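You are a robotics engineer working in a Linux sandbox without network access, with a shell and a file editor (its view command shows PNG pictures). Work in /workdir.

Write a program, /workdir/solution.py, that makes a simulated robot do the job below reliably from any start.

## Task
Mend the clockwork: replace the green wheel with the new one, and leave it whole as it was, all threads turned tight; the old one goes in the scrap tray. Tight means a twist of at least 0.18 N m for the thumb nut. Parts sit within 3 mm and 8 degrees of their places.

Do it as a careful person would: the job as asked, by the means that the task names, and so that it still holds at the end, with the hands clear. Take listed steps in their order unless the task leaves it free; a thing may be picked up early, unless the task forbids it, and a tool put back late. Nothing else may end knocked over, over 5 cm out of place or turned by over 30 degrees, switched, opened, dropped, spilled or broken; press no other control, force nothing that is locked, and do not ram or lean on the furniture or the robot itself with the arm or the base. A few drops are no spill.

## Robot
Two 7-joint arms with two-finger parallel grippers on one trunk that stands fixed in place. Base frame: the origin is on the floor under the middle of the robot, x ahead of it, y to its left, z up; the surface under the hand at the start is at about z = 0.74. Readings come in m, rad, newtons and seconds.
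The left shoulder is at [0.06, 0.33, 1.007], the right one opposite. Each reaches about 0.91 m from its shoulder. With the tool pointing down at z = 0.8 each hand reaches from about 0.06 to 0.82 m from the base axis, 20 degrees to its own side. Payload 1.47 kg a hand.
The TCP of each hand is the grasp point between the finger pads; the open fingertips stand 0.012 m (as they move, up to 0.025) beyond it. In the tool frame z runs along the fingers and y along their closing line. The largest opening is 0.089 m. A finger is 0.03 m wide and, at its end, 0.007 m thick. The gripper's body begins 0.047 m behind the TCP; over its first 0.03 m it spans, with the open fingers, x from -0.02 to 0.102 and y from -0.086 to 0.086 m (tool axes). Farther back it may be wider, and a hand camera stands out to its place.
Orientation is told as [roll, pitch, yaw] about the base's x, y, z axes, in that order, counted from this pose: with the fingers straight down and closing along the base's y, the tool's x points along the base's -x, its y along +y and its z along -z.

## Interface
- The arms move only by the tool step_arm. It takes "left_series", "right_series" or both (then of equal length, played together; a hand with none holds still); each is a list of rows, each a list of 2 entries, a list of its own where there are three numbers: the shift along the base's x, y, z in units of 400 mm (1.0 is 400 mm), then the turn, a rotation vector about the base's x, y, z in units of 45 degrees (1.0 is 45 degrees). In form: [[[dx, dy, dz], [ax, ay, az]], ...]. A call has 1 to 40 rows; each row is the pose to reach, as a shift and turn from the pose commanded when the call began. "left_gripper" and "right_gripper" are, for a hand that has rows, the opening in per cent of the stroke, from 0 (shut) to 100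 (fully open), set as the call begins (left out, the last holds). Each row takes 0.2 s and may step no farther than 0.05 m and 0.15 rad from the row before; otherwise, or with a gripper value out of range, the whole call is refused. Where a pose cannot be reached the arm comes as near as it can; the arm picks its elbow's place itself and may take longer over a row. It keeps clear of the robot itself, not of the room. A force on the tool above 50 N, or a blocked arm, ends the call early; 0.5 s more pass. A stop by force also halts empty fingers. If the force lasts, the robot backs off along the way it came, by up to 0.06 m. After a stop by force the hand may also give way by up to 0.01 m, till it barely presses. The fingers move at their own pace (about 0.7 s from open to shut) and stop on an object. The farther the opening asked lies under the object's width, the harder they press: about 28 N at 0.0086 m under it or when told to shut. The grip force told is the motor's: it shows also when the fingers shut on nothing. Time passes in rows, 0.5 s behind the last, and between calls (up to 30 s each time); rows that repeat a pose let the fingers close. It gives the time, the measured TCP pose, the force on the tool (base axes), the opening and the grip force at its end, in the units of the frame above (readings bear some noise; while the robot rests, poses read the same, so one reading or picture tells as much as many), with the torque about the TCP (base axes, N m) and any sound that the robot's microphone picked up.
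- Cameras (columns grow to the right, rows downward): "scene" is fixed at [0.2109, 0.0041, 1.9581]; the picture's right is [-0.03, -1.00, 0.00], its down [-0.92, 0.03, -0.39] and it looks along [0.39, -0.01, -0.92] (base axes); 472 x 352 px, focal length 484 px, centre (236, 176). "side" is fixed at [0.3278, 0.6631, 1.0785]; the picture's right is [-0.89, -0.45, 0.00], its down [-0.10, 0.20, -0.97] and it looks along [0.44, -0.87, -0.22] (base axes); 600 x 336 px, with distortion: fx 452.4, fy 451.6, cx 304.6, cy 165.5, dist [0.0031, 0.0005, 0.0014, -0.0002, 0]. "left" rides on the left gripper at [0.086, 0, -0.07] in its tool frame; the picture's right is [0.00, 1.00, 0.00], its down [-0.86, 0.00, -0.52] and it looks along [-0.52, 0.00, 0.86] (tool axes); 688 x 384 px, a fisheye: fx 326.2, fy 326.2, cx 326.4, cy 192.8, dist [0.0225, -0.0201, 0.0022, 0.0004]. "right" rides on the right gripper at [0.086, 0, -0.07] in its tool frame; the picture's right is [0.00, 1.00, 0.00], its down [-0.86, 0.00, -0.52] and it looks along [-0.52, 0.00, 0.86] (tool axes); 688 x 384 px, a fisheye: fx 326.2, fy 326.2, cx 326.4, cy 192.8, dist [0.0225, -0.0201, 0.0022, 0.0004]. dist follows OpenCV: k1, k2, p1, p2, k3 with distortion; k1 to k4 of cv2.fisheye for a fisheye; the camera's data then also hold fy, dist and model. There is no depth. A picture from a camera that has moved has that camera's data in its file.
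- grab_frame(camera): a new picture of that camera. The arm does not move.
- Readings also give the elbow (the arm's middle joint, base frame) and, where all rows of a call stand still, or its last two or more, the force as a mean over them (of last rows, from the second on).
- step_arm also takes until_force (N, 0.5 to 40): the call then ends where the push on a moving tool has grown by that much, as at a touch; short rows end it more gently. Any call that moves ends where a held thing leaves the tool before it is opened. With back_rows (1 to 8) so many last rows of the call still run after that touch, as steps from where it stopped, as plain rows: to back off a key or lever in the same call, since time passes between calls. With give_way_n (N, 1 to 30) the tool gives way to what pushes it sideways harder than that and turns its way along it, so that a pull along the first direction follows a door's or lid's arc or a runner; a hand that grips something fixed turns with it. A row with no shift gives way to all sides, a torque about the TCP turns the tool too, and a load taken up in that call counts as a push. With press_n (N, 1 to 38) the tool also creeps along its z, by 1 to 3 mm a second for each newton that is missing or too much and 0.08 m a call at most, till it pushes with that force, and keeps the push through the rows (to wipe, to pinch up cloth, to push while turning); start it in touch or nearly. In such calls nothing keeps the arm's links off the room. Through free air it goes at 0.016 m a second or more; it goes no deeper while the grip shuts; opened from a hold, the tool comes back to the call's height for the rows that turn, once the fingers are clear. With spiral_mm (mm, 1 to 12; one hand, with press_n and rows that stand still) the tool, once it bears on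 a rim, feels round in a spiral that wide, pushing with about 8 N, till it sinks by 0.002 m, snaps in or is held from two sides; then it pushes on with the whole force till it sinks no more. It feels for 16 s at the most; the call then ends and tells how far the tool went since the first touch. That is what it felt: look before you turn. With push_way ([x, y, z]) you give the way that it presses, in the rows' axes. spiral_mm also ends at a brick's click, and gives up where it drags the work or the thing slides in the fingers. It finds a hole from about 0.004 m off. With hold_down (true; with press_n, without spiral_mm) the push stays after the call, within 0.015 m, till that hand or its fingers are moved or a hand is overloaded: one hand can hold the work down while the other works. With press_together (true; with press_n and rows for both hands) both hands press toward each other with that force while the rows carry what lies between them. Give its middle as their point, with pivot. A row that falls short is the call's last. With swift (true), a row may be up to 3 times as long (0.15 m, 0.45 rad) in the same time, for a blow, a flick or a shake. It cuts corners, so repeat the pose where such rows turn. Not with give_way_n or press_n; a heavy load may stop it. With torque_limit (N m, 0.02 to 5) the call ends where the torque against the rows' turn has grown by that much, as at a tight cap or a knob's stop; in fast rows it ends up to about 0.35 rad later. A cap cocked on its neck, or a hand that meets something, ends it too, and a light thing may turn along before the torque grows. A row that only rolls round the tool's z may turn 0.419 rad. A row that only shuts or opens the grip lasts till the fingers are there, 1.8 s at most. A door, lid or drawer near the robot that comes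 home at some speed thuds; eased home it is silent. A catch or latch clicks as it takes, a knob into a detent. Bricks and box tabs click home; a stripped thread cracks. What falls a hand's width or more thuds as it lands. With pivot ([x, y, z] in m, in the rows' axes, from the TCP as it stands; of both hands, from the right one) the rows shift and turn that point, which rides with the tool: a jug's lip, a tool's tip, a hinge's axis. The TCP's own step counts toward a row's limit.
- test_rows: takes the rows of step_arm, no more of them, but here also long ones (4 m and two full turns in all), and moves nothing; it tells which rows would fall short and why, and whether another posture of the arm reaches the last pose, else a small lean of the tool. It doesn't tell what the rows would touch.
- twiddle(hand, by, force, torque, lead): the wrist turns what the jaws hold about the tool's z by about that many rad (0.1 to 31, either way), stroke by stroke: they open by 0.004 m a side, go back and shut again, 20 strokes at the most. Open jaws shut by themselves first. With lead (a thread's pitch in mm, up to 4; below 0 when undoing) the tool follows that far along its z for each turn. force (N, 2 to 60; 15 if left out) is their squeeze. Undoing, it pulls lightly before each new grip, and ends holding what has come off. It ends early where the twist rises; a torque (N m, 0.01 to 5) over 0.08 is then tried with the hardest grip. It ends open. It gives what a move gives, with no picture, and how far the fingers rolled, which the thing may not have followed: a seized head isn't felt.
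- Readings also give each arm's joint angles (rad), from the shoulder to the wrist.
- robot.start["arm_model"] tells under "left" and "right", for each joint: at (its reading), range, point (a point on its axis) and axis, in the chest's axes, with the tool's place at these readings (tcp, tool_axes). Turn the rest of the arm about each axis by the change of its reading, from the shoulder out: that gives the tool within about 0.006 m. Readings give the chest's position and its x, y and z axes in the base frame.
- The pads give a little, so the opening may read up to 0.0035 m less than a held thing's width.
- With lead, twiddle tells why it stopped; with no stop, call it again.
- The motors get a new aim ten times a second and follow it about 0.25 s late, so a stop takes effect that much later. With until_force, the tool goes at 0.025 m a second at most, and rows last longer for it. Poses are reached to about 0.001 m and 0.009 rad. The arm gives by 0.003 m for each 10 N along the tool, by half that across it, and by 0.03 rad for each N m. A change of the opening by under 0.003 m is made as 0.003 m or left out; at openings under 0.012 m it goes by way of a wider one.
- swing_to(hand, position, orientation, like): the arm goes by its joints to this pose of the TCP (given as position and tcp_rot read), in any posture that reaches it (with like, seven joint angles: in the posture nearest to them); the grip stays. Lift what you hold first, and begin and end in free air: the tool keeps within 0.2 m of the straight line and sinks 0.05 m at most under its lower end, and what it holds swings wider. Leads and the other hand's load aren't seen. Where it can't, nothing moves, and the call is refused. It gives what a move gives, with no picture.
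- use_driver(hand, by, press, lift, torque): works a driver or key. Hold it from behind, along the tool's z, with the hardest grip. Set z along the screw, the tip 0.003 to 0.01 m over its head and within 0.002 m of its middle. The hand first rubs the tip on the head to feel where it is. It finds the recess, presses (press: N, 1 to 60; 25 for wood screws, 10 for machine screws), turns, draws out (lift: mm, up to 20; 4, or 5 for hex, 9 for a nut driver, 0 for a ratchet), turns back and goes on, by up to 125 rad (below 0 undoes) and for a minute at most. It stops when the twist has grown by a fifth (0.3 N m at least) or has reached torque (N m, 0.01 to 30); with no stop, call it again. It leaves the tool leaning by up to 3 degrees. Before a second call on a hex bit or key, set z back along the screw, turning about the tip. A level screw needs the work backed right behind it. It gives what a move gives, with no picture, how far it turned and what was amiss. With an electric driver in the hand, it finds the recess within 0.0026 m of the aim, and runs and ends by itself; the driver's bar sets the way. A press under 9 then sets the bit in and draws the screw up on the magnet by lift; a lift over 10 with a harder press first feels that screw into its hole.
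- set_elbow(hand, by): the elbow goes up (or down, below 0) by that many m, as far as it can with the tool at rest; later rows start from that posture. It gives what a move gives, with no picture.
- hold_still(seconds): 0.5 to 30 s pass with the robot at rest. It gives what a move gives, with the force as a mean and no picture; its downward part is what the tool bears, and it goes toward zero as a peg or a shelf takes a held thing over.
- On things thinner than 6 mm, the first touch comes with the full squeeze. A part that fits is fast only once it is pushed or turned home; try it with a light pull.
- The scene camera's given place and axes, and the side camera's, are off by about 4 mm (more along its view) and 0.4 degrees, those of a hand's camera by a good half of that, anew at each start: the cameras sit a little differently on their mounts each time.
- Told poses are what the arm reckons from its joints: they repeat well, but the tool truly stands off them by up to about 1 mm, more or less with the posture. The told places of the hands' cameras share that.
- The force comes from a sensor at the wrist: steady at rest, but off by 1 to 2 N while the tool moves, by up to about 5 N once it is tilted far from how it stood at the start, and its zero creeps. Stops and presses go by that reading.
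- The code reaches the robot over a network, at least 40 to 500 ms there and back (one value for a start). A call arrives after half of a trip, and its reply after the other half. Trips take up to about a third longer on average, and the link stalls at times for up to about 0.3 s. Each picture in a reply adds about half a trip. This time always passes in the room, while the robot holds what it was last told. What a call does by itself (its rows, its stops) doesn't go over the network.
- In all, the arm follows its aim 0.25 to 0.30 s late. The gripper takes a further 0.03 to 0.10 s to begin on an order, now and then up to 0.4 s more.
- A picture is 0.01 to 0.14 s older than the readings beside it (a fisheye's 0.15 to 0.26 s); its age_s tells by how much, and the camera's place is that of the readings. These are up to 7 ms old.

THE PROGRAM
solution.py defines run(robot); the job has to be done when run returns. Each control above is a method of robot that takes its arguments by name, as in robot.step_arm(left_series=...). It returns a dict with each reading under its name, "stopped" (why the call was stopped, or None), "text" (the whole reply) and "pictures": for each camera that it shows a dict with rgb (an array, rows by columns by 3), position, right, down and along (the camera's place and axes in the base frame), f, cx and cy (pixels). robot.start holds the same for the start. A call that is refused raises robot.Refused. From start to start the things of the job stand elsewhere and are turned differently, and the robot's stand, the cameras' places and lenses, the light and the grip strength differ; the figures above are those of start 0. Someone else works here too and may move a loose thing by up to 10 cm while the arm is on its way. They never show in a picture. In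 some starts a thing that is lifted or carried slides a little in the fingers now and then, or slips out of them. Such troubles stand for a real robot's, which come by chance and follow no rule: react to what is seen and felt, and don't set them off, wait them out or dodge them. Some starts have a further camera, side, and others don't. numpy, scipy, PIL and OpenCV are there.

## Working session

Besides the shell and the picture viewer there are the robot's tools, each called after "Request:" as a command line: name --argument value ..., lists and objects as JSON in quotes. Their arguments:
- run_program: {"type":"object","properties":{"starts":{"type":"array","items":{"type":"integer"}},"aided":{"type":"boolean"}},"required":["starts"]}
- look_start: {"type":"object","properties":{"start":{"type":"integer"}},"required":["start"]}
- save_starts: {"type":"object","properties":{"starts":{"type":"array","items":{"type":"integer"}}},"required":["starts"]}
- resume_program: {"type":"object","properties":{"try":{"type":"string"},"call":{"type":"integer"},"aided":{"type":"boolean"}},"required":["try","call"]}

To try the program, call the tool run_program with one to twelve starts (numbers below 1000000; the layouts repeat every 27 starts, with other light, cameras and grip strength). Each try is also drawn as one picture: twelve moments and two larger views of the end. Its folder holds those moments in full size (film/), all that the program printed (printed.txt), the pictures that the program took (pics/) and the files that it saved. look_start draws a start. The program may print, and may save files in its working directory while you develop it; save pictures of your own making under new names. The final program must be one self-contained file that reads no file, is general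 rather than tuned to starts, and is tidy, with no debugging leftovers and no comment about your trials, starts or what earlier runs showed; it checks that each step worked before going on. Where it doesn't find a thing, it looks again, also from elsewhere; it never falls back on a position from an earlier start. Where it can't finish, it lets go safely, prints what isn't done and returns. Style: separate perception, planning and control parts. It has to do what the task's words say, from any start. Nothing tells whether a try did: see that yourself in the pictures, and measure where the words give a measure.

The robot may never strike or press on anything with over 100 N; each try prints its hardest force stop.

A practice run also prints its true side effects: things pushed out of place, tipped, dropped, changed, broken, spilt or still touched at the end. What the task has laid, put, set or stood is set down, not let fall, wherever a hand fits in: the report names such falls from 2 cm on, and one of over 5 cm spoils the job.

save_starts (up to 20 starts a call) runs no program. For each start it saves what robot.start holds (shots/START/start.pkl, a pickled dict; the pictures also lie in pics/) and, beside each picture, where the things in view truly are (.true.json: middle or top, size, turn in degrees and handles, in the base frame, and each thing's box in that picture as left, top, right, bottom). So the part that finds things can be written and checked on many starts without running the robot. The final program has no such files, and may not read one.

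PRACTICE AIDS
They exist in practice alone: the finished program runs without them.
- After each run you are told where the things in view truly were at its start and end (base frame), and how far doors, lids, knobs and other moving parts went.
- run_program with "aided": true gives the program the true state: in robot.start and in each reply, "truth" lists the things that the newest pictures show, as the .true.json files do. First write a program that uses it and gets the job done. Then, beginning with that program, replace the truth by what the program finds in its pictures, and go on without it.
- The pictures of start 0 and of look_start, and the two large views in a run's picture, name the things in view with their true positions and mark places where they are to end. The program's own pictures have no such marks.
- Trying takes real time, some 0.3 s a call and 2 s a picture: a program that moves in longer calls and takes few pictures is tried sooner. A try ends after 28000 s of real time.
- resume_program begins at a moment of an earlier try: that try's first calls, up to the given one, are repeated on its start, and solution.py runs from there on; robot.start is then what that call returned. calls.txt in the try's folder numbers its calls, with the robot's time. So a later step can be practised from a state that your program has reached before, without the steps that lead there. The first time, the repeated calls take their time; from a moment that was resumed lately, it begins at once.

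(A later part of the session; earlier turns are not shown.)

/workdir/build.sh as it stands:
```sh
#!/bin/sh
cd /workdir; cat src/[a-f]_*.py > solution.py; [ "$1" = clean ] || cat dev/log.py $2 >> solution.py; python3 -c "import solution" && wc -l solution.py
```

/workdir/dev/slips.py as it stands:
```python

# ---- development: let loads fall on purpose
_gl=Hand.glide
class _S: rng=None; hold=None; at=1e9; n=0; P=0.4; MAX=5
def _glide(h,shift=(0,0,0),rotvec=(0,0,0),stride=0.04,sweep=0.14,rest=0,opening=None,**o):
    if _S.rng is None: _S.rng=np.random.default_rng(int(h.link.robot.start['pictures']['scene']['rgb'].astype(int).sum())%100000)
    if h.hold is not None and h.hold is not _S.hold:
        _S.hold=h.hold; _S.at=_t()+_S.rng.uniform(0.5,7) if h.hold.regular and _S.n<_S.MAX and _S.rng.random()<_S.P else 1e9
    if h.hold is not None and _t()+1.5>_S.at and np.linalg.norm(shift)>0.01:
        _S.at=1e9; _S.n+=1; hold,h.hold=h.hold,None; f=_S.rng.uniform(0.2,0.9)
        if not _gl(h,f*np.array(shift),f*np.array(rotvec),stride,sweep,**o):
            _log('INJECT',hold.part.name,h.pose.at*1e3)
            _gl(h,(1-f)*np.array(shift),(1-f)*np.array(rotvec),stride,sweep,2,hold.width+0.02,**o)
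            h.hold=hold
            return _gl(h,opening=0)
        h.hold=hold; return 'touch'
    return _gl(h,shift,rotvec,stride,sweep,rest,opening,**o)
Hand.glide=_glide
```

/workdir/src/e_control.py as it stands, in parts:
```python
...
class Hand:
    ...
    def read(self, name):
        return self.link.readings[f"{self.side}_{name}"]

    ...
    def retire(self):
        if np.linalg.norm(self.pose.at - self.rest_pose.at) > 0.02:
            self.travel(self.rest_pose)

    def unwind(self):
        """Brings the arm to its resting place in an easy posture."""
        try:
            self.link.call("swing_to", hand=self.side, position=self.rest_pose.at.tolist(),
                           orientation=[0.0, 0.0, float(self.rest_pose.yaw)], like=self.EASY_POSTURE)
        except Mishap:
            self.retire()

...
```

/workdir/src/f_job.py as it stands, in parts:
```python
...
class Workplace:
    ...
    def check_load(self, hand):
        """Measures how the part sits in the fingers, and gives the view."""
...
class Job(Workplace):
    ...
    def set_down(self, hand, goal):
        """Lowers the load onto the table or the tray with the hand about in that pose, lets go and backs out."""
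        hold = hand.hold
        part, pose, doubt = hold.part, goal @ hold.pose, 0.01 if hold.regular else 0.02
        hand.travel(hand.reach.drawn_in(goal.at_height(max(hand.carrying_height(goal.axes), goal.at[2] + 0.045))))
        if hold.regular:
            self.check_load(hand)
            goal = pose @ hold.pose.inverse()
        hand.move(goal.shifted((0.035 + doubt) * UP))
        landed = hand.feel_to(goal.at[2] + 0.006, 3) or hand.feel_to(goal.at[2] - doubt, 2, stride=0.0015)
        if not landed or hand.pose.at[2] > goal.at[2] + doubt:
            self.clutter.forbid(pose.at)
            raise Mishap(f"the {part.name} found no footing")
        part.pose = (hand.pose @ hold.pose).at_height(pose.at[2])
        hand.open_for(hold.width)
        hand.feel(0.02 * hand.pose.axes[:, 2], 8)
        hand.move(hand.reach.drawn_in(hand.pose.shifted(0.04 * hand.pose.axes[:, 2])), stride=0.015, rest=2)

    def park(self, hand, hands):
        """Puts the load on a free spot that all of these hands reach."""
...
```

View /workdir/runs/018_start4/film.png

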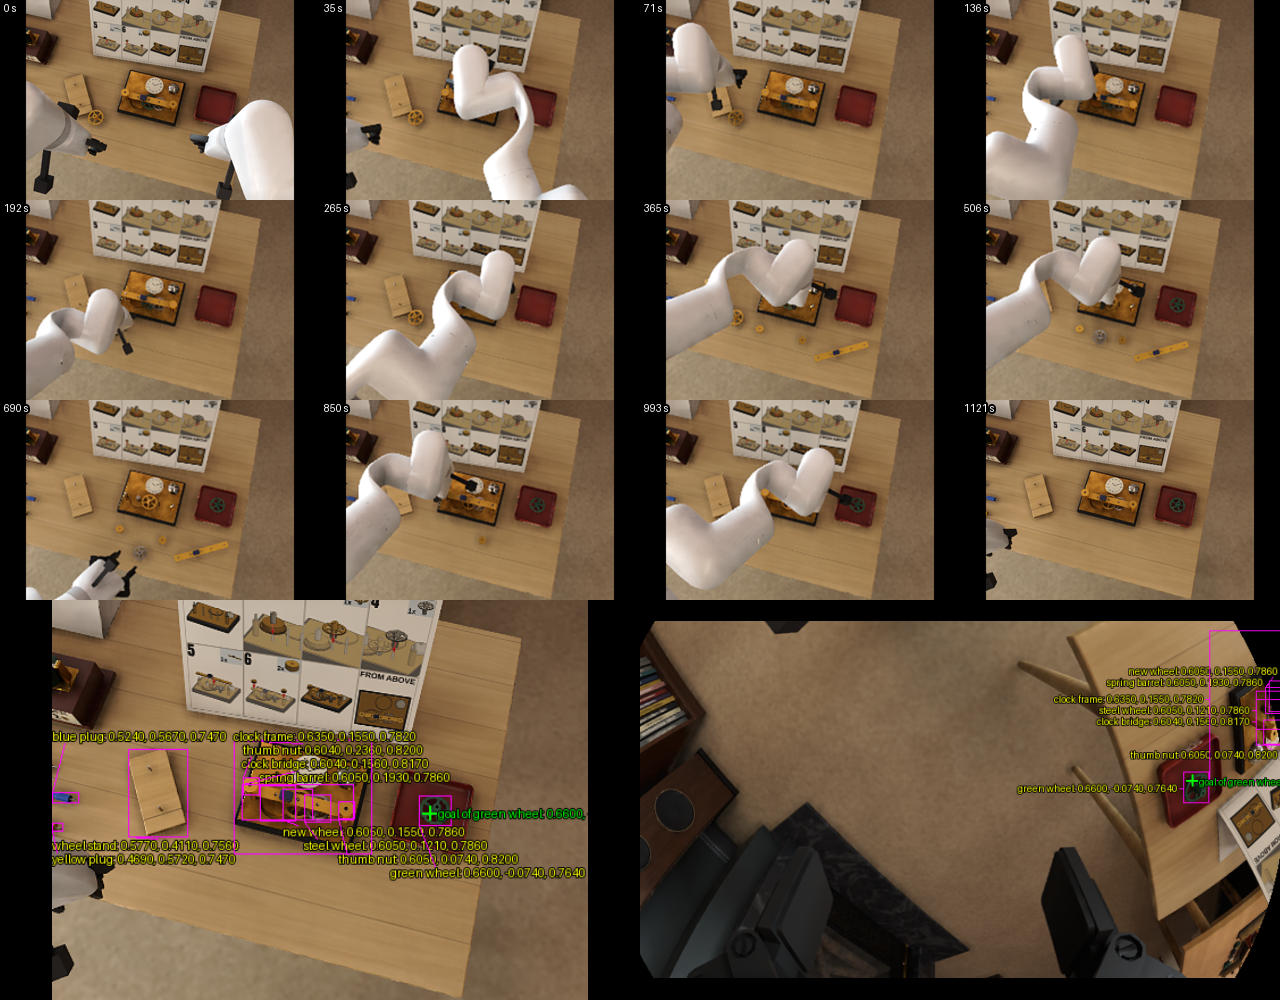

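```bash
cd /workdir && python3 - <<'EOF'
p='/workdir/src/f_job.py'; s=open(p).read()
s=s.replace('''        self.check_load(hand)
        self.park(hand, [hand])

    def make_room''','''        self.check_load(hand)
        self.park(hand, [hand])
        hand.retire()
        hand.unwind()

    def make_room''')
open(p,'w').write(s)
EOF
cat > rep.sh <<'EOF'
#!/bin/sh
for d in /workdir/runs/$1_start${2:-*}; do echo "--- $d"; grep -E "INJECT|Could not|Not done|mended|located|find .* round|plan |stop: step_arm.*force|spot.*p-?[1-9]|confirm False|Error" $d/printed.txt | grep -v "slipped\." | sed 's/left thumb nut round/nut round/; s/ \+/ /g' | cut -c1-170; done
EOF
chmod +x rep.sh; cp -r src src_v2; ./build.sh dev dev/slips.py
```

```text
1898 solution.py
```

Request:
run_program --starts '[0,1,2,3,5,6,7,18,19,21,23,26]' --aided true

```text
start 0: the program ran to its end; ended at 7488 s after 2274 calls; force stops 0; side effects: none; picture: runs/019_start0/film.png
truly, at the start (base frame, m): spring barrel middle [0.655, 0.093, 0.786], turned -90.0 degrees; new wheel middle [0.556, 0.083, 0.76], turned -66.0 degrees; steel wheel middle [0.655, 0.021, 0.786], turned -90.0 degrees; clock bridge middle [0.655, 0.055, 0.817], turned -90.0 degrees; thumb nut middle [0.655, 0.136, 0.82], turned -90.0 degrees; thumb nut middle [0.655, -0.026, 0.82], turned -90.0 degrees; green wheel middle [0.655, 0.055, 0.786], turned -90.0 degrees; scrap tray inside top [0.71, -0.17, 0.744], turned -90.0 degrees; wheel stand middle [0.67, 0.265, 0.756], turned -90.0 degrees; clock frame middle [0.685, 0.055, 0.782], turned -90.0 degrees; yellow plug middle [0.519, 0.472, 0.747], turned -180.0 degrees; scrap tray middle [0.71, -0.17, 0.751], turned -90.0 degrees; blue plug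 middle [0.574, 0.467, 0.747], turned -180.0 degrees; green plug middle [0.469, 0.517, 0.747], turned -180.0 degrees
truly, at the end (base frame, m): spring barrel middle [0.655, 0.093, 0.786], turned -90.0 degrees; new wheel middle [0.556, 0.083, 0.76], turned -66.0 degrees; steel wheel middle [0.655, 0.021, 0.786], turned -90.0 degrees; clock bridge middle [0.546, 0.296, 0.749], turned -120.0 degrees; thumb nut middle [0.546, 0.161, 0.747], turned 35.0 degrees; thumb nut middle [0.546, -0.021, 0.747], turned 152.0 degrees; green wheel middle [0.655, 0.055, 0.786], turned -90.0 degrees; scrap tray inside top [0.71, -0.17, 0.744], turned -90.0 degrees; yellow plug middle [0.519, 0.472, 0.747], turned -180.0 degrees; blue plug middle [0.574, 0.467, 0.747], turned -180.0 degrees; red plug middle [0.624, 0.527, 0.747], turned -180.0 degrees; wheel stand middle [0.67, 0.265, 0.756], turned -90.0 degrees
                                                                                                                                                                                                                                                                                                                                                                                                                                                                                                                                                                                                                                                                                                                                                                                                                                                                                                                                                                                                                                                                                                                                                                                                                                                                                                                                                                                                                                                                                                                                             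                                                                                                                                                                                                                                                                                                                                                                                                                                                                                                                                                                                                                                                                                                                                                                                                                                                                                                                                                                                                                                                     .

start 1: the program ran to its end; ended at 1882 s after 972 calls; force stops 0; side effects: none; picture: runs/019_start1/film.png
truly, at the start (base frame, m): spring barrel middle [0.655, 0.093, 0.786], turned -90.0 degrees; new wheel middle [0.668, 0.347, 0.76], turned -36.0 degrees; steel wheel middle [0.655, 0.021, 0.786], turned -90.0 degrees; clock bridge middle [0.655, 0.055, 0.817], turned -90.0 degrees; thumb nut middle [0.655, 0.136, 0.82], turned -90.0 degrees; thumb nut middle [0.655, -0.026, 0.82], turned -90.0 degrees; green wheel middle [0.655, 0.055, 0.786], turned -90.0 degrees; scrap tray inside top [0.71, -0.17, 0.744], turned -90.0 degrees; green plug middle [0.469, 0.517, 0.747], turned 180.0 degrees; yellow plug middle [0.519, 0.472, 0.747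], turned 180.0 degrees; scrap tray middle [0.71, -0.17, 0.751], turned -90.0 degrees; blue plug middle [0.574, 0.467, 0.747], turned 180.0 degrees; red plug middle [0.624, 0.527, 0.747], turned 180.0 degrees; clock frame middle [0.685, 0.055, 0.782], turned -90.0 degrees
truly, at the end (base frame, m): spring barrel middle [0.655, 0.093, 0.786], turned -90.0 degrees; new wheel middle [0.655, 0.055, 0.786], turned -35.0 degrees; steel wheel middle [0.654, 0.021, 0.786], turned -87.0 degrees; clock bridge middle [0.655, 0.055, 0.817], turned -90.0 degrees; thumb nut middle [0.655, 0.136, 0.82], turned -172.0 degrees; thumb nut middle [0.655, -0.026, 0.82], turned 86.0 degrees; green wheel middle [0.708, -0.171, 0.764], turned -110.0 degrees; scrap tray inside top [0.707, -0.171, 0.744], turned -91.0 degrees; yellow plug middle [0.519, 0.472, 0.747], turned 180.0 degrees; blue plug middle [0.574, 0.467, 0.747], turned 180.0 degrees; red plug middle [0.624, 0.527, 0.747], turned 180.0 degrees; wheel stand middle [0.67, 0.265, 0.756], turned -90.0 degrees
                                                                                                                                                                                                                                                                                                                                                                                                                                                                                                                                                                                                                                                                                                                                                                                                                                                                                                                                                                                                                                                                                                                                                                                                                                                                                                                                                                                 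                                                                                                                                                                                                                                                                                                                                                                                                                                                                                                                                                                                                                                                                                                                                                                                                                                                                                                                                                                                                                                                                                                                                                                                                                 .

start 2: the program ran to its end; ended at 1015 s after 585 calls; force stops 0; side effects: none; picture: runs/019_start2/film.png
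truly, at the start (base frame, m): spring barrel middle [0.605, 0.043, 0.786], turned -90.0 degrees; new wheel middle [0.604, 0.189, 0.772], turned -71.0 degrees; steel wheel middle [0.605, -0.029, 0.786], turned -90.0 degrees; clock bridge middle [0.605, 0.005, 0.817], turned -90.0 degrees; thumb nut middle [0.605, 0.086, 0.82], turned -90.0 degrees; thumb nut middle [0.605, -0.076, 0.82], turned -90.0 degrees; green wheel middle [0.605, 0.005, 0.786], turned -90.0 degrees; scrap tray inside top [0.66, -0.22, 0.744], turned -90.0 degrees; wheel stand middle [0.608, 0.188, 0.756], turned -105.0 degrees; yellow plug middle [0.469, 0.422, 0.747], turned 180.0 degrees; blue plug middle [0.524, 0.417, 0.747], turned 180.0 degrees; green plug middle [0.419, 0.467, 0.747], turned 180.0 degrees; clock frame middle [0.635, 0.005, 0.782], turned -90.0 degrees; red plug middle [0.574, 0.477, 0.747], turned 180.0 degrees; scrap tray middle [0.66, -0.22, 0.751], turned -90.0 degrees
truly, at the end (base frame, m): spring barrel middle [0.605, 0.043, 0.786], turned -91.0 degrees; new wheel middle [0.605, 0.005, 0.786], turned -70.0 degrees; steel wheel middle [0.605, -0.029, 0.786], turned -90.0 degrees; clock bridge middle [0.605, 0.005, 0.817], turned -90.0 degrees; thumb nut middle [0.605, 0.086, 0.82], turned 59.0 degrees; thumb nut middle [0.605, -0.076, 0.82], turned 67.0 degrees; green wheel middle [0.659, -0.225, 0.764], turned -90.0 degrees; scrap tray inside top [0.66, -0.22, 0.744], turned -90.0 degrees; yellow plug middle [0.469, 0.422, 0.747], turned 180.0 degrees; blue plug middle [0.524, 0.417, 0.747], turned 180.0 degrees; red plug middle [0.574, 0.477, 0.747], turned 180.0 degrees; wheel stand middle [0.608, 0.188, 0.756], turned -105.0 degrees; scrap tray middle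 [0.66, -0.22, 0.751], turned -90.0 degrees
                                                                                                                                                                                                                                                                                                                                                                                                                                                                                                                                                                                                                                                                                                                                                                                                                                                                                                                                                                                                                                                                                                                                                                                                                                                                                                                                                                                                                                                                                                                                                                                                                                                                                                                                                                                                                                                                                                                                                                                                                                                                                                                                                                                                                                                                                                                                                                                                                                                    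                                                                                                                                              .

start 3: the program ran to its end; ended at 1170 s after 644 calls; force stops 0; side effects: none; picture: runs/019_start3/film.png
truly, at the start (base frame, m): spring barrel middle [0.555, -0.007, 0.786], turned -90.0 degrees; new wheel middle [0.433, 0.088, 0.76], turned -150.0 degrees; steel wheel middle [0.555, -0.079, 0.786], turned -90.0 degrees; clock bridge middle [0.555, -0.045, 0.817], turned -90.0 degrees; thumb nut middle [0.555, 0.036, 0.82], turned -90.0 degrees; thumb nut middle [0.555, -0.126, 0.82], turned -90.0 degrees; green wheel middle [0.555, -0.045, 0.786], turned -90.0 degrees; scrap tray inside top [0.61, -0.27, 0.744], turned -90.0 degrees; wheel stand middle [0.548, 0.128, 0.756], turned -96.0 degrees; clock frame middle [0.585, -0.045, 0.782], turned -90.0 degrees; scrap tray middle [0.61, -0.27, 0.751], turned -90.0 degrees; blue plug middle [0.474, 0.367, 0.747], turned 180.0 degrees; yellow plug middle [0.419, 0.372, 0.747], turned 180.0 degrees; clock leaflet middle [0.797, 0.065, 0.873], turned -93.0 degrees; green plug middle [0.369, 0.417, 0.747], turned 180.0 degrees; red plug middle [0.524, 0.427, 0.747], turned 180.0 degrees
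truly, at the end (base frame, m): spring barrel middle [0.555, -0.007, 0.786], turned -90.0 degrees; new wheel middle [0.555, -0.045, 0.786], turned -155.0 degrees; steel wheel middle [0.555, -0.079, 0.786], turned -90.0 degrees; clock bridge middle [0.555, -0.045, 0.817], turned -90.0 degrees; thumb nut middle [0.555, 0.036, 0.82], turned 63.0 degrees; thumb nut middle [0.555, -0.126, 0.82], turned 88.0 degrees; green wheel middle [0.609, -0.274, 0.764], turned -89.0 degrees; scrap tray inside top [0.61, -0.27, 0.744], turned -90.0 degrees; green plug middle [0.369, 0.417, 0.747], turned 180.0 degrees; yellow plug middle [0.419, 0.372, 0.747], turned 180.0 degrees; blue plug middle [0.474, 0.367, 0.747], turned 180.0 degrees; red plug middle [0.524, 0.427, 0.747], turned 180.0 degrees; scrap tray middle [0.61, -0.27, 0.751], turned -90.0 degrees; wheel stand middle [0.548, 0.128, 0.756], turned -96.0 degrees
                                                                                                                                                                                                                                                                                                                                                                                                                                                                                                                                                                                                                                                                                                                                                                                                                                                                                                                                                                                                                                                                                                                                                                                                                                                                                                                                                                                                                                                                                                                                    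                                                                                                                                                                                                                                                                                                                                                                                                                                                                                                                                                                                                                                                                                                                                                                                                                                                                                                                                                                                                                                                              .

start 5: the program ran to its end; ended at 2480 s after 1134 calls; force stops 0; side effects: none; picture: runs/019_start5/film.png
truly, at the start (base frame, m): spring barrel middle [0.655, 0.093, 0.786], turned -90.0 degrees; new wheel middle [0.609, 0.212, 0.772], turned 90.0 degrees; steel wheel middle [0.655, 0.021, 0.786], turned -90.0 degrees; clock bridge middle [0.655, 0.055, 0.817], turned -90.0 degrees; thumb nut middle [0.655, 0.136, 0.82], turned -90.0 degrees; thumb nut middle [0.655, -0.026, 0.82], turned -90.0 degrees; green wheel middle [0.655, 0.055, 0.786], turned -90.0 degrees; scrap tray inside top [0.71, -0.17, 0.744], turned -90.0 degrees; wheel stand middle [0.638, 0.252, 0.756], turned -69.0 degrees; blue plug middle [0.574, 0.467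, 0.747], turned 180.0 degrees; yellow plug middle [0.519, 0.472, 0.747], turned 180.0 degrees; red plug middle [0.624, 0.527, 0.747], turned 180.0 degrees; green plug middle [0.469, 0.517, 0.747], turned 180.0 degrees; clock frame middle [0.685, 0.055, 0.782], turned -90.0 degrees; scrap tray middle [0.71, -0.17, 0.751], turned -90.0 degrees
truly, at the end (base frame, m): spring barrel middle [0.655, 0.093, 0.786], turned -90.0 degrees; new wheel middle [0.654, 0.055, 0.786], turned 90.0 degrees; steel wheel middle [0.655, 0.021, 0.786], turned -90.0 degrees; clock bridge middle [0.655, 0.054, 0.817], turned -90.0 degrees; thumb nut middle [0.655, 0.136, 0.82], turned 67.0 degrees; thumb nut middle [0.655, -0.026, 0.82], turned 156.0 degrees; green wheel middle [0.711, -0.172, 0.764], turned -20.0 degrees; scrap tray inside top [0.71, -0.17, 0.744], turned -90.0 degrees; green plug middle [0.469, 0.517, 0.747], turned 180.0 degrees; yellow plug middle [0.519, 0.472, 0.747], turned 180.0 degrees; blue plug middle [0.574, 0.467, 0.747], turned 180.0 degrees; wheel stand middle [0.638, 0.252, 0.756], turned -69.0 degrees; red plug middle [0.624, 0.527, 0.747], turned 180.0 degrees
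                                                                                                                                                                                                                                                                                                                                                                                                                                                                                                                                                                                                                                                                                                                                                                                                                                                                                                                                                                                                                                                                                                                                                                                                                                                                                                                                                                                                                                                                                                                                                                                                                                                                                                                                                                                                                                                                                                                                                                                                                                                                                                                                                                                                                                                                                                                                                                                                                                                                                                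                                                                                                  .

start 6: the program ran to its end; ended at 1058 s after 616 calls; force stops 0; side effects: none; picture: runs/019_start6/film.png
truly, at the start (base frame, m): spring barrel middle [0.605, 0.043, 0.786], turned -90.0 degrees; new wheel middle [0.538, 0.217, 0.76], turned 109.0 degrees; steel wheel middle [0.605, -0.029, 0.786], turned -90.0 degrees; clock bridge middle [0.605, 0.005, 0.817], turned -90.0 degrees; thumb nut middle [0.605, 0.086, 0.82], turned -90.0 degrees; thumb nut middle [0.605, -0.076, 0.82], turned -90.0 degrees; green wheel middle [0.605, 0.005, 0.786], turned -90.0 degrees; scrap tray inside top [0.66, -0.22, 0.744], turned -90.0 degrees; scrap tray middle [0.66, -0.22, 0.751], turned -90.0 degrees; wheel stand middle [0.62, 0.229, 0.756], turned -81.0 degrees; clock frame middle [0.635, 0.005, 0.782], turned -90.0 degrees
truly, at the end (base frame, m): spring barrel middle [0.605, 0.043, 0.786], turned -90.0 degrees; new wheel middle [0.605, 0.005, 0.786], turned 85.0 degrees; steel wheel middle [0.605, -0.029, 0.786], turned -94.0 degrees; clock bridge middle [0.605, 0.006, 0.817], turned -90.0 degrees; thumb nut middle [0.605, 0.086, 0.82], turned 57.0 degrees; thumb nut middle [0.605, -0.076, 0.82], turned 80.0 degrees; green wheel middle [0.659, -0.222, 0.764], turned -92.0 degrees; scrap tray inside top [0.66, -0.22, 0.744], turned -90.0 degrees; green plug middle [0.419, 0.467, 0.747], turned 180.0 degrees; yellow plug middle [0.469, 0.422, 0.747], turned 180.0 degrees; blue plug middle [0.524, 0.417, 0.747], turned 180.0 degrees; red plug middle [0.574, 0.477, 0.747], turned 180.0 degrees; wheel stand middle [0.62, 0.229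, 0.756], turned -81.0 degrees; scrap tray middle [0.66, -0.22, 0.751], turned -90.0 degrees
                                                                                                                                                                                                                                                                                                                                                                                                                                                                                                                                                                                                                                                                                                                                                                                                                                                                                                                                                                                                                                                                                                                                                                                                                                                                                                                                                                                                                                                                                                                                                                                                                                                                                                                                                                                                                                                                                                                                                                                                                                                                                                                                                                                                                                                                                                                                                                                                   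                                                                                                                                                                                               .

start 7: the program ran to its end; ended at 1480 s after 911 calls; force stops 0; side effects: none; picture: runs/019_start7/film.png
truly, at the start (base frame, m): spring barrel middle [0.605, 0.193, 0.786], turned -90.0 degrees; new wheel middle [0.7, 0.308, 0.76], turned -171.0 degrees; steel wheel middle [0.605, 0.121, 0.786], turned -90.0 degrees; clock bridge middle [0.605, 0.155, 0.817], turned -90.0 degrees; thumb nut middle [0.605, 0.236, 0.82], turned -90.0 degrees; thumb nut middle [0.605, 0.074, 0.82], turned -90.0 degrees; green wheel middle [0.605, 0.155, 0.786], turned -90.0 degrees; scrap tray inside top [0.66, -0.07, 0.744], turned -90.0 degrees; scrap tray middle [0.66, -0.07, 0.751], turned -90.0 degrees; clock frame middle [0.635, 0.155, 0.782], turned -90.0 degrees
truly, at the end (base frame, m): spring barrel middle [0.604, 0.193, 0.786], turned -90.0 degrees; new wheel middle [0.605, 0.155, 0.786], turned -160.0 degrees; steel wheel middle [0.605, 0.121, 0.786], turned -90.0 degrees; clock bridge middle [0.605, 0.156, 0.817], turned -90.0 degrees; thumb nut middle [0.604, 0.236, 0.82], turned 179.0 degrees; thumb nut middle [0.605, 0.074, 0.82], turned -6.0 degrees; green wheel middle [0.661, -0.074, 0.764], turned -159.0 degrees; scrap tray inside top [0.66, -0.07, 0.744], turned -90.0 degrees; yellow plug middle [0.469, 0.572, 0.747], turned -180.0 degrees; green plug middle [0.419, 0.617, 0.747], turned -180.0 degrees; blue plug middle [0.524, 0.567, 0.747], turned -180.0 degrees; wheel stand middle [0.645, 0.367, 0.756], turned -99.0 degrees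; clock frame middle [0.634, 0.155, 0.782], turned -90.0 degrees; red plug middle [0.574, 0.627, 0.747], turned -180.0 degrees
                                                                                                                                                                                                                                                                                                                                                                                                                                                                                                                                                                                                                                                                                                                                                                                                                                                                                                                                                                                                                                                                                                                                                                                                                                                                                                                                                                                                                                                                                                                                                                                                                                                                                                                                                                                                                                                                                                                                                                                                                                                                                                                                                                                                                                                                                                                                                                 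                                                                                                                                                                                                                                 .

start 18: the program ran to its end; ended at 1125 s after 677 calls; force stops 0; side effects: none; picture: runs/019_start18/film.png
truly, at the start (base frame, m): spring barrel middle [0.555, 0.143, 0.786], turned -90.0 degrees; new wheel middle [0.51, 0.413, 0.76], turned 162.0 degrees; steel wheel middle [0.555, 0.071, 0.786], turned -90.0 degrees; clock bridge middle [0.555, 0.105, 0.817], turned -90.0 degrees; thumb nut middle [0.555, 0.186, 0.82], turned -90.0 degrees; thumb nut middle [0.555, 0.024, 0.82], turned -90.0 degrees; green wheel middle [0.555, 0.105, 0.786], turned -90.0 degrees; scrap tray inside top [0.61, -0.12, 0.744], turned -90.0 degrees; scrap tray middle [0.61, -0.12, 0.751], turned -90.0 degrees; wheel stand middle [0.57, 0.315, 0.756], turned -90.0 degrees; clock frame middle [0.585, 0.105, 0.782], turned -90.0 degrees; yellow plug middle [0.419, 0.522, 0.747], turned -180.0 degrees; blue plug middle [0.474, 0.517, 0.747], turned -180.0 degrees
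truly, at the end (base frame, m): spring barrel middle [0.555, 0.143, 0.786], turned -90.0 degrees; new wheel middle [0.555, 0.105, 0.786], turned 159.0 degrees; steel wheel middle [0.555, 0.071, 0.786], turned 179.0 degrees; clock bridge middle [0.555, 0.105, 0.817], turned -90.0 degrees; thumb nut middle [0.555, 0.186, 0.82], turned 39.0 degrees; thumb nut middle [0.555, 0.024, 0.82], turned -29.0 degrees; green wheel middle [0.612, -0.121, 0.764], turned 81.0 degrees; scrap tray inside top [0.61, -0.12, 0.744], turned -90.0 degrees; yellow plug middle [0.419, 0.522, 0.747], turned -180.0 degrees; blue plug middle [0.474, 0.517, 0.747], turned -180.0 degrees; green plug middle [0.369, 0.567, 0.747], turned -180.0 degrees; wheel stand middle [0.57, 0.315, 0.756], turned -90.0 degrees; red plug middle [0.524, 0.577, 0.747], turned -180.0 degrees; clock frame middle [0.585, 0.105, 0.782], turned -90.0 degrees; scrap tray middle [0.61, -0.12, 0.751], turned -90.0 degrees
                                                                                                                                                                                                                                                                                                                                                                                                                                                                                                                                                                                                                                                                                                                                                                                                                                                                                                                                                                                                                                                                                                                                                                                                                                                                                                                                                                                                                                                                       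                                                                                                                                                                                                                                                                                                                                                                                                                                                                                                                                                                                                                                                                                                                                                                                                                                                                                                                                                                                                                                                                                                                           .

start 19: the program ran to its end; ended at 1174 s after 699 calls; force stops 0; side effects: none; picture: runs/019_start19/film.png
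truly, at the start (base frame, m): spring barrel middle [0.605, 0.193, 0.786], turned -90.0 degrees; new wheel middle [0.493, 0.239, 0.76], turned 90.0 degrees; steel wheel middle [0.605, 0.121, 0.786], turned -90.0 degrees; clock bridge middle [0.605, 0.155, 0.817], turned -90.0 degrees; thumb nut middle [0.605, 0.236, 0.82], turned -90.0 degrees; thumb nut middle [0.605, 0.074, 0.82], turned -90.0 degrees; green wheel middle [0.605, 0.155, 0.786], turned -90.0 degrees; scrap tray inside top [0.66, -0.07, 0.744], turned -90.0 degrees; wheel stand middle [0.62, 0.365, 0.756], turned -90.0 degrees; clock frame middle [0.635, 0.155, 0.782], turned -90.0 degrees; blue plug middle [0.524, 0.567, 0.747], turned 180.0 degrees; yellow plug middle [0.469, 0.572, 0.747], turned 180.0 degrees; red plug middle [0.574, 0.627, 0.747], turned 180.0 degrees; green plug middle [0.419, 0.617, 0.747], turned 180.0 degrees; clock leaflet middle [0.92, 0.229, 0.873], turned -97.0 degrees; scrap tray middle [0.66, -0.07, 0.751], turned -90.0 degrees
truly, at the end (base frame, m): spring barrel middle [0.605, 0.193, 0.786], turned -90.0 degrees; new wheel middle [0.605, 0.155, 0.786], turned 85.0 degrees; steel wheel middle [0.605, 0.121, 0.786], turned -94.0 degrees; clock bridge middle [0.605, 0.155, 0.817], turned -90.0 degrees; thumb nut middle [0.605, 0.236, 0.82], turned 17.0 degrees; thumb nut middle [0.604, 0.074, 0.82], turned -3.0 degrees; green wheel middle [0.659, -0.075, 0.764], turned -90.0 degrees; scrap tray inside top [0.66, -0.07, 0.744], turned -90.0 degrees; yellow plug middle [0.469, 0.572, 0.747], turned 180.0 degrees; wheel stand middle [0.62, 0.365, 0.756], turned -90.0 degrees; blue plug middle [0.524, 0.567, 0.747], turned 180.0 degrees; clock frame middle [0.635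, 0.155, 0.782], turned -90.0 degrees; red plug middle [0.574, 0.627, 0.747], turned 180.0 degrees
                                                                                                                                                                                                                                                                                                                                                                                                                                                                                                                                                                                                                                                                                                                                                                                                                                                                                                                                                                                                                                                                                                                                                                                                                                                                                                                                                                                                                                                                                                                                                                                                                                                                                                                                                                                                                                                                                                                                                                                                                                                                                                                                                                                                                                                                                                                                                                                             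                                                                                                                                                                                                     .

start 21: the program ran to its end; ended at 1432 s after 740 calls; force stops 0; side effects: none; picture: runs/019_start21/film.png
truly, at the start (base frame, m): spring barrel middle [0.655, -0.007, 0.786], turned -90.0 degrees; new wheel middle [0.604, 0.212, 0.76], turned 78.0 degrees; steel wheel middle [0.655, -0.079, 0.786], turned -90.0 degrees; clock bridge middle [0.655, -0.045, 0.817], turned -90.0 degrees; thumb nut middle [0.655, 0.036, 0.82], turned -90.0 degrees; thumb nut middle [0.655, -0.126, 0.82], turned -90.0 degrees; green wheel middle [0.655, -0.045, 0.786], turned -90.0 degrees; scrap tray inside top [0.71, -0.27, 0.744], turned -90.0 degrees; yellow plug middle [0.519, 0.372, 0.747], turned 180.0 degrees; wheel stand middle [0.69, 0.181, 0.756], turned -105.0 degrees; blue plug middle [0.574, 0.367, 0.747], turned 180.0 degrees; clock frame middle [0.685, -0.045, 0.782], turned -90.0 degrees; scrap tray middle [0.71, -0.27, 0.751], turned -90.0 degrees; green plug middle [0.469, 0.417, 0.747], turned 180.0 degrees
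truly, at the end (base frame, m): spring barrel middle [0.655, -0.007, 0.786], turned -90.0 degrees; new wheel middle [0.655, -0.045, 0.786], turned 104.0 degrees; steel wheel middle [0.654, -0.079, 0.786], turned -95.0 degrees; clock bridge middle [0.655, -0.045, 0.817], turned -90.0 degrees; thumb nut middle [0.655, 0.036, 0.82], turned -54.0 degrees; thumb nut middle [0.655, -0.126, 0.82], turned 0.0 degrees; green wheel middle [0.711, -0.274, 0.764], turned -90.0 degrees; scrap tray inside top [0.71, -0.27, 0.744], turned -90.0 degrees; yellow plug middle [0.519, 0.372, 0.747], turned 180.0 degrees; blue plug middle [0.574, 0.367, 0.747], turned 180.0 degrees; red plug middle [0.624, 0.427, 0.747], turned 180.0 degrees
                                                                                                                                                                                                                                                                                                                                                                                                                                                                                                                                                                                                                                                                                                                                                                                                                                                                                                                                                                                                                                                                                                                                                                                                                                                                                                                                                                                                                                                                                                                                                                                                                                                                                                                                  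                                                                                                                                                                                                                                                                                                                                                                                                                                                                                                                                                                                                                                                                                                                                                                                                                                                                .

start 23: the program ran to its end; ended at 1050 s after 607 calls; force stops 0; side effects: none; picture: runs/019_start23/film.png
truly, at the start (base frame, m): spring barrel middle [0.605, 0.043, 0.786], turned -90.0 degrees; new wheel middle [0.543, 0.2, 0.772], turned 166.0 degrees; steel wheel middle [0.605, -0.029, 0.786], turned -90.0 degrees; clock bridge middle [0.605, 0.005, 0.817], turned -90.0 degrees; thumb nut middle [0.605, 0.086, 0.82], turned -90.0 degrees; thumb nut middle [0.605, -0.076, 0.82], turned -90.0 degrees; green wheel middle [0.605, 0.005, 0.786], turned -90.0 degrees; scrap tray inside top [0.66, -0.22, 0.744], turned -90.0 degrees; wheel stand middle [0.488, 0.193, 0.756], turned -115.0 degrees; scrap tray middle [0.66, -0.22, 0.751], turned -90.0 degrees; clock frame middle [0.635, 0.005, 0.782], turned -90.0 degrees; yellow plug middle [0.469, 0.422, 0.747], turned 180.0 degrees; blue plug middle [0.524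, 0.417, 0.747], turned 180.0 degrees; green plug middle [0.419, 0.467, 0.747], turned 180.0 degrees
truly, at the end (base frame, m): spring barrel middle [0.604, 0.043, 0.786], turned -90.0 degrees; new wheel middle [0.605, 0.005, 0.786], turned 161.0 degrees; steel wheel middle [0.604, -0.029, 0.786], turned -95.0 degrees; clock bridge middle [0.604, 0.005, 0.817], turned -90.0 degrees; thumb nut middle [0.604, 0.086, 0.82], turned -37.0 degrees; thumb nut middle [0.604, -0.076, 0.82], turned 76.0 degrees; green wheel middle [0.661, -0.224, 0.764], turned -90.0 degrees; scrap tray inside top [0.66, -0.22, 0.744], turned -90.0 degrees; yellow plug middle [0.469, 0.422, 0.747], turned 180.0 degrees; blue plug middle [0.524, 0.417, 0.747], turned 180.0 degrees; wheel stand middle [0.488, 0.193, 0.756], turned -115.0 degrees; red plug middle [0.574, 0.477, 0.747], turned 180.0 degrees; scrap tray middle [0.66, -0.22, 0.751], turned -90.0 degrees
                                                                                                                                                                                                                                                                                                                                                                                                                                                                                                                                                                                                                                                                                                                                                                                                                                                                                                                                                                                                                                                                                                                                                                                                                                                                                                                                                                                                                                                                                                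                                                                                                                                                                                                                                                                                                                                                                                                                                                                                                                                                                                                                                                                                                                                                                                                                                                                                                                                                                                                                                                                                                  .

start 26: the program ran to its end; ended at 1095 s after 657 calls; force stops 0; side effects: none; picture: runs/019_start26/film.png
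truly, at the start (base frame, m): spring barrel middle [0.555, 0.193, 0.786], turned -90.0 degrees; new wheel middle [0.523, 0.384, 0.772], turned -99.0 degrees; steel wheel middle [0.555, 0.121, 0.786], turned -90.0 degrees; clock bridge middle [0.555, 0.155, 0.817], turned -90.0 degrees; thumb nut middle [0.555, 0.236, 0.82], turned -90.0 degrees; thumb nut middle [0.555, 0.074, 0.82], turned -90.0 degrees; green wheel middle [0.555, 0.155, 0.786], turned -90.0 degrees; scrap tray inside top [0.61, -0.07, 0.744], turned -90.0 degrees; scrap tray middle [0.61, -0.07, 0.751], turned -90.0 degrees; clock frame middle [0.585, 0.155, 0.782], turned -90.0 degrees; wheel stand middle [0.59, 0.412, 0.756], turned -81.0 degrees
truly, at the end (base frame, m): spring barrel middle [0.555, 0.193, 0.786], turned -90.0 degrees; new wheel middle [0.555, 0.155, 0.786], turned -100.0 degrees; steel wheel middle [0.555, 0.121, 0.786], turned -86.0 degrees; clock bridge middle [0.555, 0.155, 0.817], turned -90.0 degrees; thumb nut middle [0.555, 0.236, 0.82], turned 24.0 degrees; thumb nut middle [0.555, 0.074, 0.82], turned 62.0 degrees; green wheel middle [0.609, -0.067, 0.764], turned -90.0 degrees; scrap tray inside top [0.61, -0.07, 0.744], turned -90.0 degrees; blue plug middle [0.474, 0.567, 0.747], turned 180.0 degrees; wheel stand middle [0.59, 0.412, 0.756], turned -81.0 degrees; clock frame middle [0.585, 0.155, 0.782], turned -90.0 degrees; red plug middle [0.524, 0.627, 0.747], turned 180.0 degrees
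                                                                                                                                                                                                                                                                                                                                                                                                                                                                                                                                                                                                                                                                                                                                                                                                                                                                                                                                                                                                                                                                                                                                                                                                                                                                                                                                                                                                                                                                                                                                                                                                                                                                                                                                                                                                                                                                                                                                                                                                                                                                                                                                                                                                                                                                                                                                                                                                                                                                                                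                                                                                                  .
```

```bash
cd /workdir && ./rep.sh 019 0 | head -90
```

```text
--- /workdir/runs/019_start0
 63.0 #45 v16 find new wheel round [624.87 255.3 ] score 0.40 [555.73 82.58 760.97] tilt1 T[0.556, 0.083, 0.76] y-66 tilt0 51s
 107.3 #57 v20 find new wheel round [555.48 82.98] score 0.55 [555.53 83.11 761.18] tilt0 T[0.556, 0.083, 0.76] y-66 tilt0 5s
 107.3 #57 located new wheel standing
 357.9 #196 INJECT bridge [555.1 312.6 837.9]
 381.9 #215 v35 find bridge round [555.1 312.6] score 0.27 [662.41 169.38 783.02] tilt164 T[0.546, 0.296, 0.749] y-120 tilt0 54s
 425.2 #227 v39 find bridge round [525. 375.41] score 0.15 [575.06 444.02 753.23] tilt169 T[0.546, 0.296, 0.749] y-120 tilt0 61s
 469.1 #239 v43 find bridge round [624.87 255.3 ] score 0.72 [545.52 296.54 749.24] tilt2 T[0.546, 0.296, 0.749] y-120 tilt0 12s
 494.4 #251 v47 find bridge round [555.44 312.75] score 0.28 [660.09 159.54 776.29] tilt164 T[0.546, 0.296, 0.749] y-120 tilt0 53s
 538.3 #263 v51 find bridge round [715.02 385.2 ] score 0.34 [567.43 311.92 749.66] tilt173 T[0.546, 0.296, 0.749] y-120 tilt0 50s
 583.4 #275 v55 find bridge round [524.68 85.41] score 0.37 [615.59 61.2 773.02] tilt157 T[0.546, 0.296, 0.749] y-120 tilt0 32s
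 627.0 #287 v59 find bridge round [684.64 55.23] score 0.16 [665.33 117.67 788.98] tilt170 T[0.546, 0.296, 0.749] y-120 tilt0 52s
 670.5 #299 v63 find bridge round [814.76 155.09] score 0.16 [681.79 98.01 792.22] tilt168 T[0.546, 0.296, 0.749] y-120 tilt0 39s
 719.1 #312 v67 find bridge round [ 534.45 -114.6 ] score 0.36 [620.06 27.87 788.82] tilt168 T[0.546, 0.296, 0.749] y-120 tilt0 33s
 762.9 #324 v71 find bridge round [814.53 -44.91] score 0.21 [ 982.49 -159.76 757.54] tilt171 T[0.546, 0.296, 0.749] y-120 tilt0 39s
 805.8 #336 v75 find bridge round [ 704.42 -144.79] score 0.26 [666.36 -40.28 769.9 ] tilt177 T[0.546, 0.296, 0.749] y-120 tilt0 43s
Could not find the bridge yet: the bridge is not in sight.
 858.2 #353 v79 find bridge round [555.1 312.6] score 0.29 [675.91 154.21 777.91] tilt146 T[0.546, 0.296, 0.749] y-120 tilt0 54s
 901.2 #365 v83 find bridge round [525. 375.41] score 0.14 [519.6 496.42 751.04] tilt176 T[0.546, 0.296, 0.749] y-120 tilt0 61s
 944.8 #377 v87 find bridge round [624.87 255.3 ] score 0.69 [545.92 296.22 750.14] tilt1 T[0.546, 0.296, 0.749] y-120 tilt0 11s
 968.5 #389 v91 find bridge round [555.73 312.44] score 0.29 [672.7 155.69 779. ] tilt149 T[0.546, 0.296, 0.749] y-120 tilt0 53s
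1012.1 #401 v95 find bridge round [715.02 385.2 ] score 0.39 [559.82 295.41 753.1 ] tilt168 T[0.546, 0.296, 0.749] y-120 tilt0 52s
1057.1 #413 v99 find bridge round [524.68 85.41] score 0.28 [614.81 43.42 777.97] tilt165 T[0.546, 0.296, 0.749] y-120 tilt0 32s
1100.7 #425 v103 find bridge round [684.64 55.23] score 0.17 [678.45 66.68 792.77] tilt170 T[0.546, 0.296, 0.749] y-120 tilt0 45s
1144.2 #437 v107 find bridge round [814.76 155.09] score 0.16 [682.44 98.3 791.74] tilt169 T[0.546, 0.296, 0.749] y-120 tilt0 37s
1193.0 #450 v111 find bridge round [ 534.45 -114.6 ] score 0.36 [620.36 27.32 789.13] tilt168 T[0.546, 0.296, 0.749] y-120 tilt0 28s
1235.4 #462 v115 find bridge round [814.53 -44.91] score 0.31 [ 922.74 -219.62 757.46] tilt146 T[0.546, 0.296, 0.749] y-120 tilt0 35s
1278.2 #474 v119 find bridge round [ 704.42 -144.79] score 0.23 [658.55 -39.43 778.37] tilt157 T[0.546, 0.296, 0.749] y-120 tilt0 42s
Could not find the bridge yet: the bridge is not in sight.
1330.7 #491 v123 find bridge round [555.1 312.6] score 0.31 [683.62 152.43 775.7 ] tilt151 T[0.546, 0.296, 0.749] y-120 tilt0 50s
1373.8 #503 v127 find bridge round [525. 375.41] score 0.21 [559.4 320.49 743.85] tilt174 T[0.546, 0.296, 0.749] y-120 tilt0 54s
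1417.5 #515 v131 find bridge round [624.87 255.3 ] score 0.70 [545.96 296.55 749.86] tilt1 T[0.546, 0.296, 0.749] y-120 tilt0 12s
1442.3 #527 v135 find bridge round [555.81 312.83] score 0.26 [663. 172. 784.42] tilt164 T[0.546, 0.296, 0.749] y-120 tilt0 53s
1485.9 #539 v139 find bridge round [715.02 385.2 ] score 0.35 [567.4 312.06 750.05] tilt174 T[0.546, 0.296, 0.749] y-120 tilt0 51s
1530.8 #551 v143 find bridge round [524.68 85.41] score 0.23 [615.98 65.43 775.88] tilt168 T[0.546, 0.296, 0.749] y-120 tilt0 33s
1574.4 #563 v147 find bridge round [684.64 55.23] score 0.15 [689.75 52.27 780.64] tilt171 T[0.546, 0.296, 0.749] y-120 tilt0 44s
1618.0 #575 v151 find bridge round [814.76 155.09] score 0.15 [703.71 48.35 785.63] tilt175 T[0.546, 0.296, 0.749] y-120 tilt0 37s
1666.5 #588 v155 find bridge round [ 534.45 -114.6 ] score 0.36 [620.18 35.17 786.79] tilt169 T[0.546, 0.296, 0.749] y-120 tilt0 30s
1710.0 #600 v159 find bridge round [814.53 -44.91] score 0.24 [ 958.89 -203.3 753.49] tilt169 T[0.546, 0.296, 0.749] y-120 tilt0 35s
1752.9 #612 v163 find bridge round [ 704.42 -144.79] score 0.20 [644.14 -39.97 783.74] tilt168 T[0.546, 0.296, 0.749] y-120 tilt0 38s
Could not find the bridge yet: the bridge is not in sight.
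1805.3 #629 v167 find bridge round [555.1 312.6] score 0.31 [683.75 151.52 774.96] tilt150 T[0.546, 0.296, 0.749] y-120 tilt0 57s
1848.4 #641 v171 find bridge round [525. 375.41] score 0.14 [522.67 496.7 747.52] tilt168 T[0.546, 0.296, 0.749] y-120 tilt0 60s
1892.0 #653 v175 find bridge round [624.87 255.3 ] score 0.71 [545.85 296.36 749.76] tilt1 T[0.546, 0.296, 0.749] y-120 tilt0 12s
1917.5 #665 v179 find bridge round [555.71 312.6 ] score 0.32 [699.99 152.4 778.08] tilt151 T[0.546, 0.296, 0.749] y-120 tilt0 54s
1961.5 #677 v183 find bridge round [715.02 385.2 ] score 0.35 [566.66 311.85 749.32] tilt174 T[0.546, 0.296, 0.749] y-120 tilt0 48s
2006.3 #689 v187 find bridge round [524.68 85.41] score 0.27 [614.28 35.86 776.15] tilt170 T[0.546, 0.296, 0.749] y-120 tilt0 32s
2049.9 #701 v191 find bridge round [684.64 55.23] score 0.16 [666.77 108.88 797.18] tilt179 T[0.546, 0.296, 0.749] y-120 tilt0 43s
2093.6 #713 v195 find bridge round [814.76 155.09] score 0.16 [671.01 99.68 790.84] tilt171 T[0.546, 0.296, 0.749] y-120 tilt0 39s
2142.1 #726 v199 find bridge round [ 534.45 -114.6 ] score 0.37 [620.79 45.45 784.73] tilt168 T[0.546, 0.296, 0.749] y-120 tilt0 29s
2185.2 #738 v203 find bridge round [814.53 -44.91] score 0.23 [ 958.69 -202.6 753.34] tilt168 T[0.546, 0.296, 0.749] y-120 tilt0 34s
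2228.0 #750 v207 find bridge round [ 704.42 -144.79] score 0.32 [758.57 38.9 775.39] tilt177 T[0.546, 0.296, 0.749] y-120 tilt0 40s
Could not find the bridge yet: the bridge is not in sight.
2280.6 #767 v211 find bridge round [555.1 312.6] score 0.29 [689.14 152.84 776.38] tilt148 T[0.546, 0.296, 0.749] y-120 tilt0 50s
2323.9 #779 v215 find bridge round [525. 375.41] score 0.13 [515.24 494.09 750.86] tilt169 T[0.546, 0.296, 0.749] y-120 tilt0 50s
2367.6 #791 v219 find bridge round [624.87 255.3 ] score 0.71 [545.82 296.64 749.97] tilt0 T[0.546, 0.296, 0.749] y-120 tilt0 12s
2392.6 #803 v223 find bridge round [555.58 312.97] score 0.30 [686.51 151.5 774.88] tilt152 T[0.546, 0.296, 0.749] y-120 tilt0 56s
2436.2 #815 v227 find bridge round [715.02 385.2 ] score 0.38 [566.49 310.98 749.59] tilt174 T[0.546, 0.296, 0.749] y-120 tilt0 53s
2481.2 #827 v231 find bridge round [524.68 85.41] score 0.30 [615.6 59.66 772.59] tilt172 T[0.546, 0.296, 0.749] y-120 tilt0 35s
2525.1 #839 v235 find bridge round [684.64 55.23] score 0.15 [679.7 61.39 793.42] tilt171 T[0.546, 0.296, 0.749] y-120 tilt0 49s
2568.8 #851 v239 find bridge round [814.76 155.09] score 0.17 [653.75 48.4 818.62] tilt14 T[0.546, 0.296, 0.749] y-120 tilt0 42s
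2617.3 #864 v243 find bridge round [ 534.45 -114.6 ] score 0.35 [620.44 27.29 789.35] tilt168 T[0.546, 0.296, 0.749] y-120 tilt0 33s
2661.1 #876 v247 find bridge round [814.53 -44.91] score 0.22 [ 960.18 -203.51 753.21] tilt169 T[0.546, 0.296, 0.749] y-120 tilt0 36s
2704.1 #888 v251 find bridge round [ 704.42 -144.79] score 0.19 [683.38 -41.7 789.74] tilt171 T[0.546, 0.296, 0.749] y-120 tilt0 32s
Could not find the bridge yet: the bridge is not in sight.
2756.7 #905 v255 find bridge round [555.1 312.6] score 0.28 [665.79 155.13 778.89] tilt148 T[0.546, 0.296, 0.749] y-120 tilt0 56s
2799.9 #917 v259 find bridge round [525. 375.41] score 0.17 [515.67 495.5 753.25] tilt169 T[0.546, 0.296, 0.749] y-120 tilt0 66s
2843.7 #929 v263 find bridge round [624.87 255.3 ] score 0.69 [545.72 296.06 750.05] tilt2 T[0.546, 0.296, 0.749] y-120 tilt0 12s
2868.8 #941 v267 find bridge round [555.65 312.23] score 0.29 [658.61 161.31 778.27] tilt162 T[0.546, 0.296, 0.749] y-120 tilt0 55s
2912.5 #953 v271 find bridge round [715.02 385.2 ] score 0.34 [555.09 296.35 747.22] tilt171 T[0.546, 0.296, 0.749] y-120 tilt0 49s
2957.3 #965 v275 find bridge round [524.68 85.41] score 0.36 [544.25 280.2 746.57] tilt171 T[0.546, 0.296, 0.749] y-120 tilt0 35s
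3001.1 #977 v279 find bridge round [684.64 55.23] score 0.15 [691.46 112.8 773.23] tilt176 T[0.546, 0.296, 0.749] y-120 tilt0 48s
3044.6 #989 v283 find bridge round [814.76 155.09] score 0.15 [683.18 93.55 791.29] tilt167 T[0.546, 0.296, 0.749] y-120 tilt0 44s
3093.3 #1002 v287 find bridge round [ 534.45 -114.6 ] score 0.38 [620.13 41.55 784.43] tilt170 T[0.546, 0.296, 0.749] y-120 tilt0 34s
3137.2 #1014 v291 find bridge round [814.53 -44.91] score 0.23 [ 985.38 -158.39 759.34] tilt170 T[0.546, 0.296, 0.749] y-120 tilt0 31s
3180.2 #1026 v295 find bridge round [ 704.42 -144.79] score 0.24 [674.07 -38.85 773.54] tilt163 T[0.546, 0.296, 0.749] y-120 tilt0 40s
Could not find the bridge yet: the bridge is not in sight.
3232.7 #1043 v299 find bridge round [555.1 312.6] score 0.28 [659.62 158.4 775.93] tilt161 T[0.546, 0.296, 0.749] y-120 tilt0 49s
3275.8 #1055 v303 find bridge round [525. 375.41] score 0.14 [576.99 445.55 757.03] tilt4 T[0.546, 0.296, 0.749] y-120 tilt0 53s
3319.6 #1067 v307 find bridge round [624.87 255.3 ] score 0.71 [545.72 296.42 749.84] tilt1 T[0.546, 0.296, 0.749] y-120 tilt0 10s
3343.0 #1079 v311 find bridge round [555.58 312.67] score 0.29 [671.82 155.59 779.08] tilt147 T[0.546, 0.296, 0.749] y-120 tilt0 57s
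3386.8 #1091 v315 find bridge round [715.02 385.2 ] score 0.35 [554.72 296.3 746.47] tilt171 T[0.546, 0.296, 0.749] y-120 tilt0 51s
3431.8 #1103 v319 find bridge round [524.68 85.41] score 0.32 [615.92 61.07 771.94] tilt153 T[0.546, 0.296, 0.749] y-120 tilt0 27s
3472.6 #1115 v323 find bridge round [684.64 55.23] score 0.16 [679.75 61.06 793.76] tilt170 T[0.546, 0.296, 0.749] y-120 tilt0 38s
3516.1 #1127 v327 find bridge round [814.76 155.09] score 0.17 [653.87 48.65 819.4 ] tilt13 T[0.546, 0.296, 0.749] y-120 tilt0 35s
3564.8 #1140 v331 find bridge round [ 534.45 -114.6 ] score 0.38 [619.95 41.89 785.58] tilt169 T[0.546, 0.296, 0.749] y-120 tilt0 26s
3604.4 #1152 v335 find bridge round [814.53 -44.91] score 0.21 [ 915.37 -140.46 769.92] tilt142 T[0.546, 0.296, 0.749] y-120 tilt0 31s
3647.7 #1164 v339 find bridge round [ 704.42 -144.79] score 0.16 [675.98 -37.6 773.76] tilt157 T[0.546, 0.296, 0.749] y-120 tilt0 39s
Could not find the bridge yet: the bridge is not in sight.
3700.2 #1181 v343 find bridge round [555.1 312.6] score 0.29 [677.78 156.33 779.84] tilt148 T[0.546, 0.296, 0.749] y-120 tilt0 56s
```

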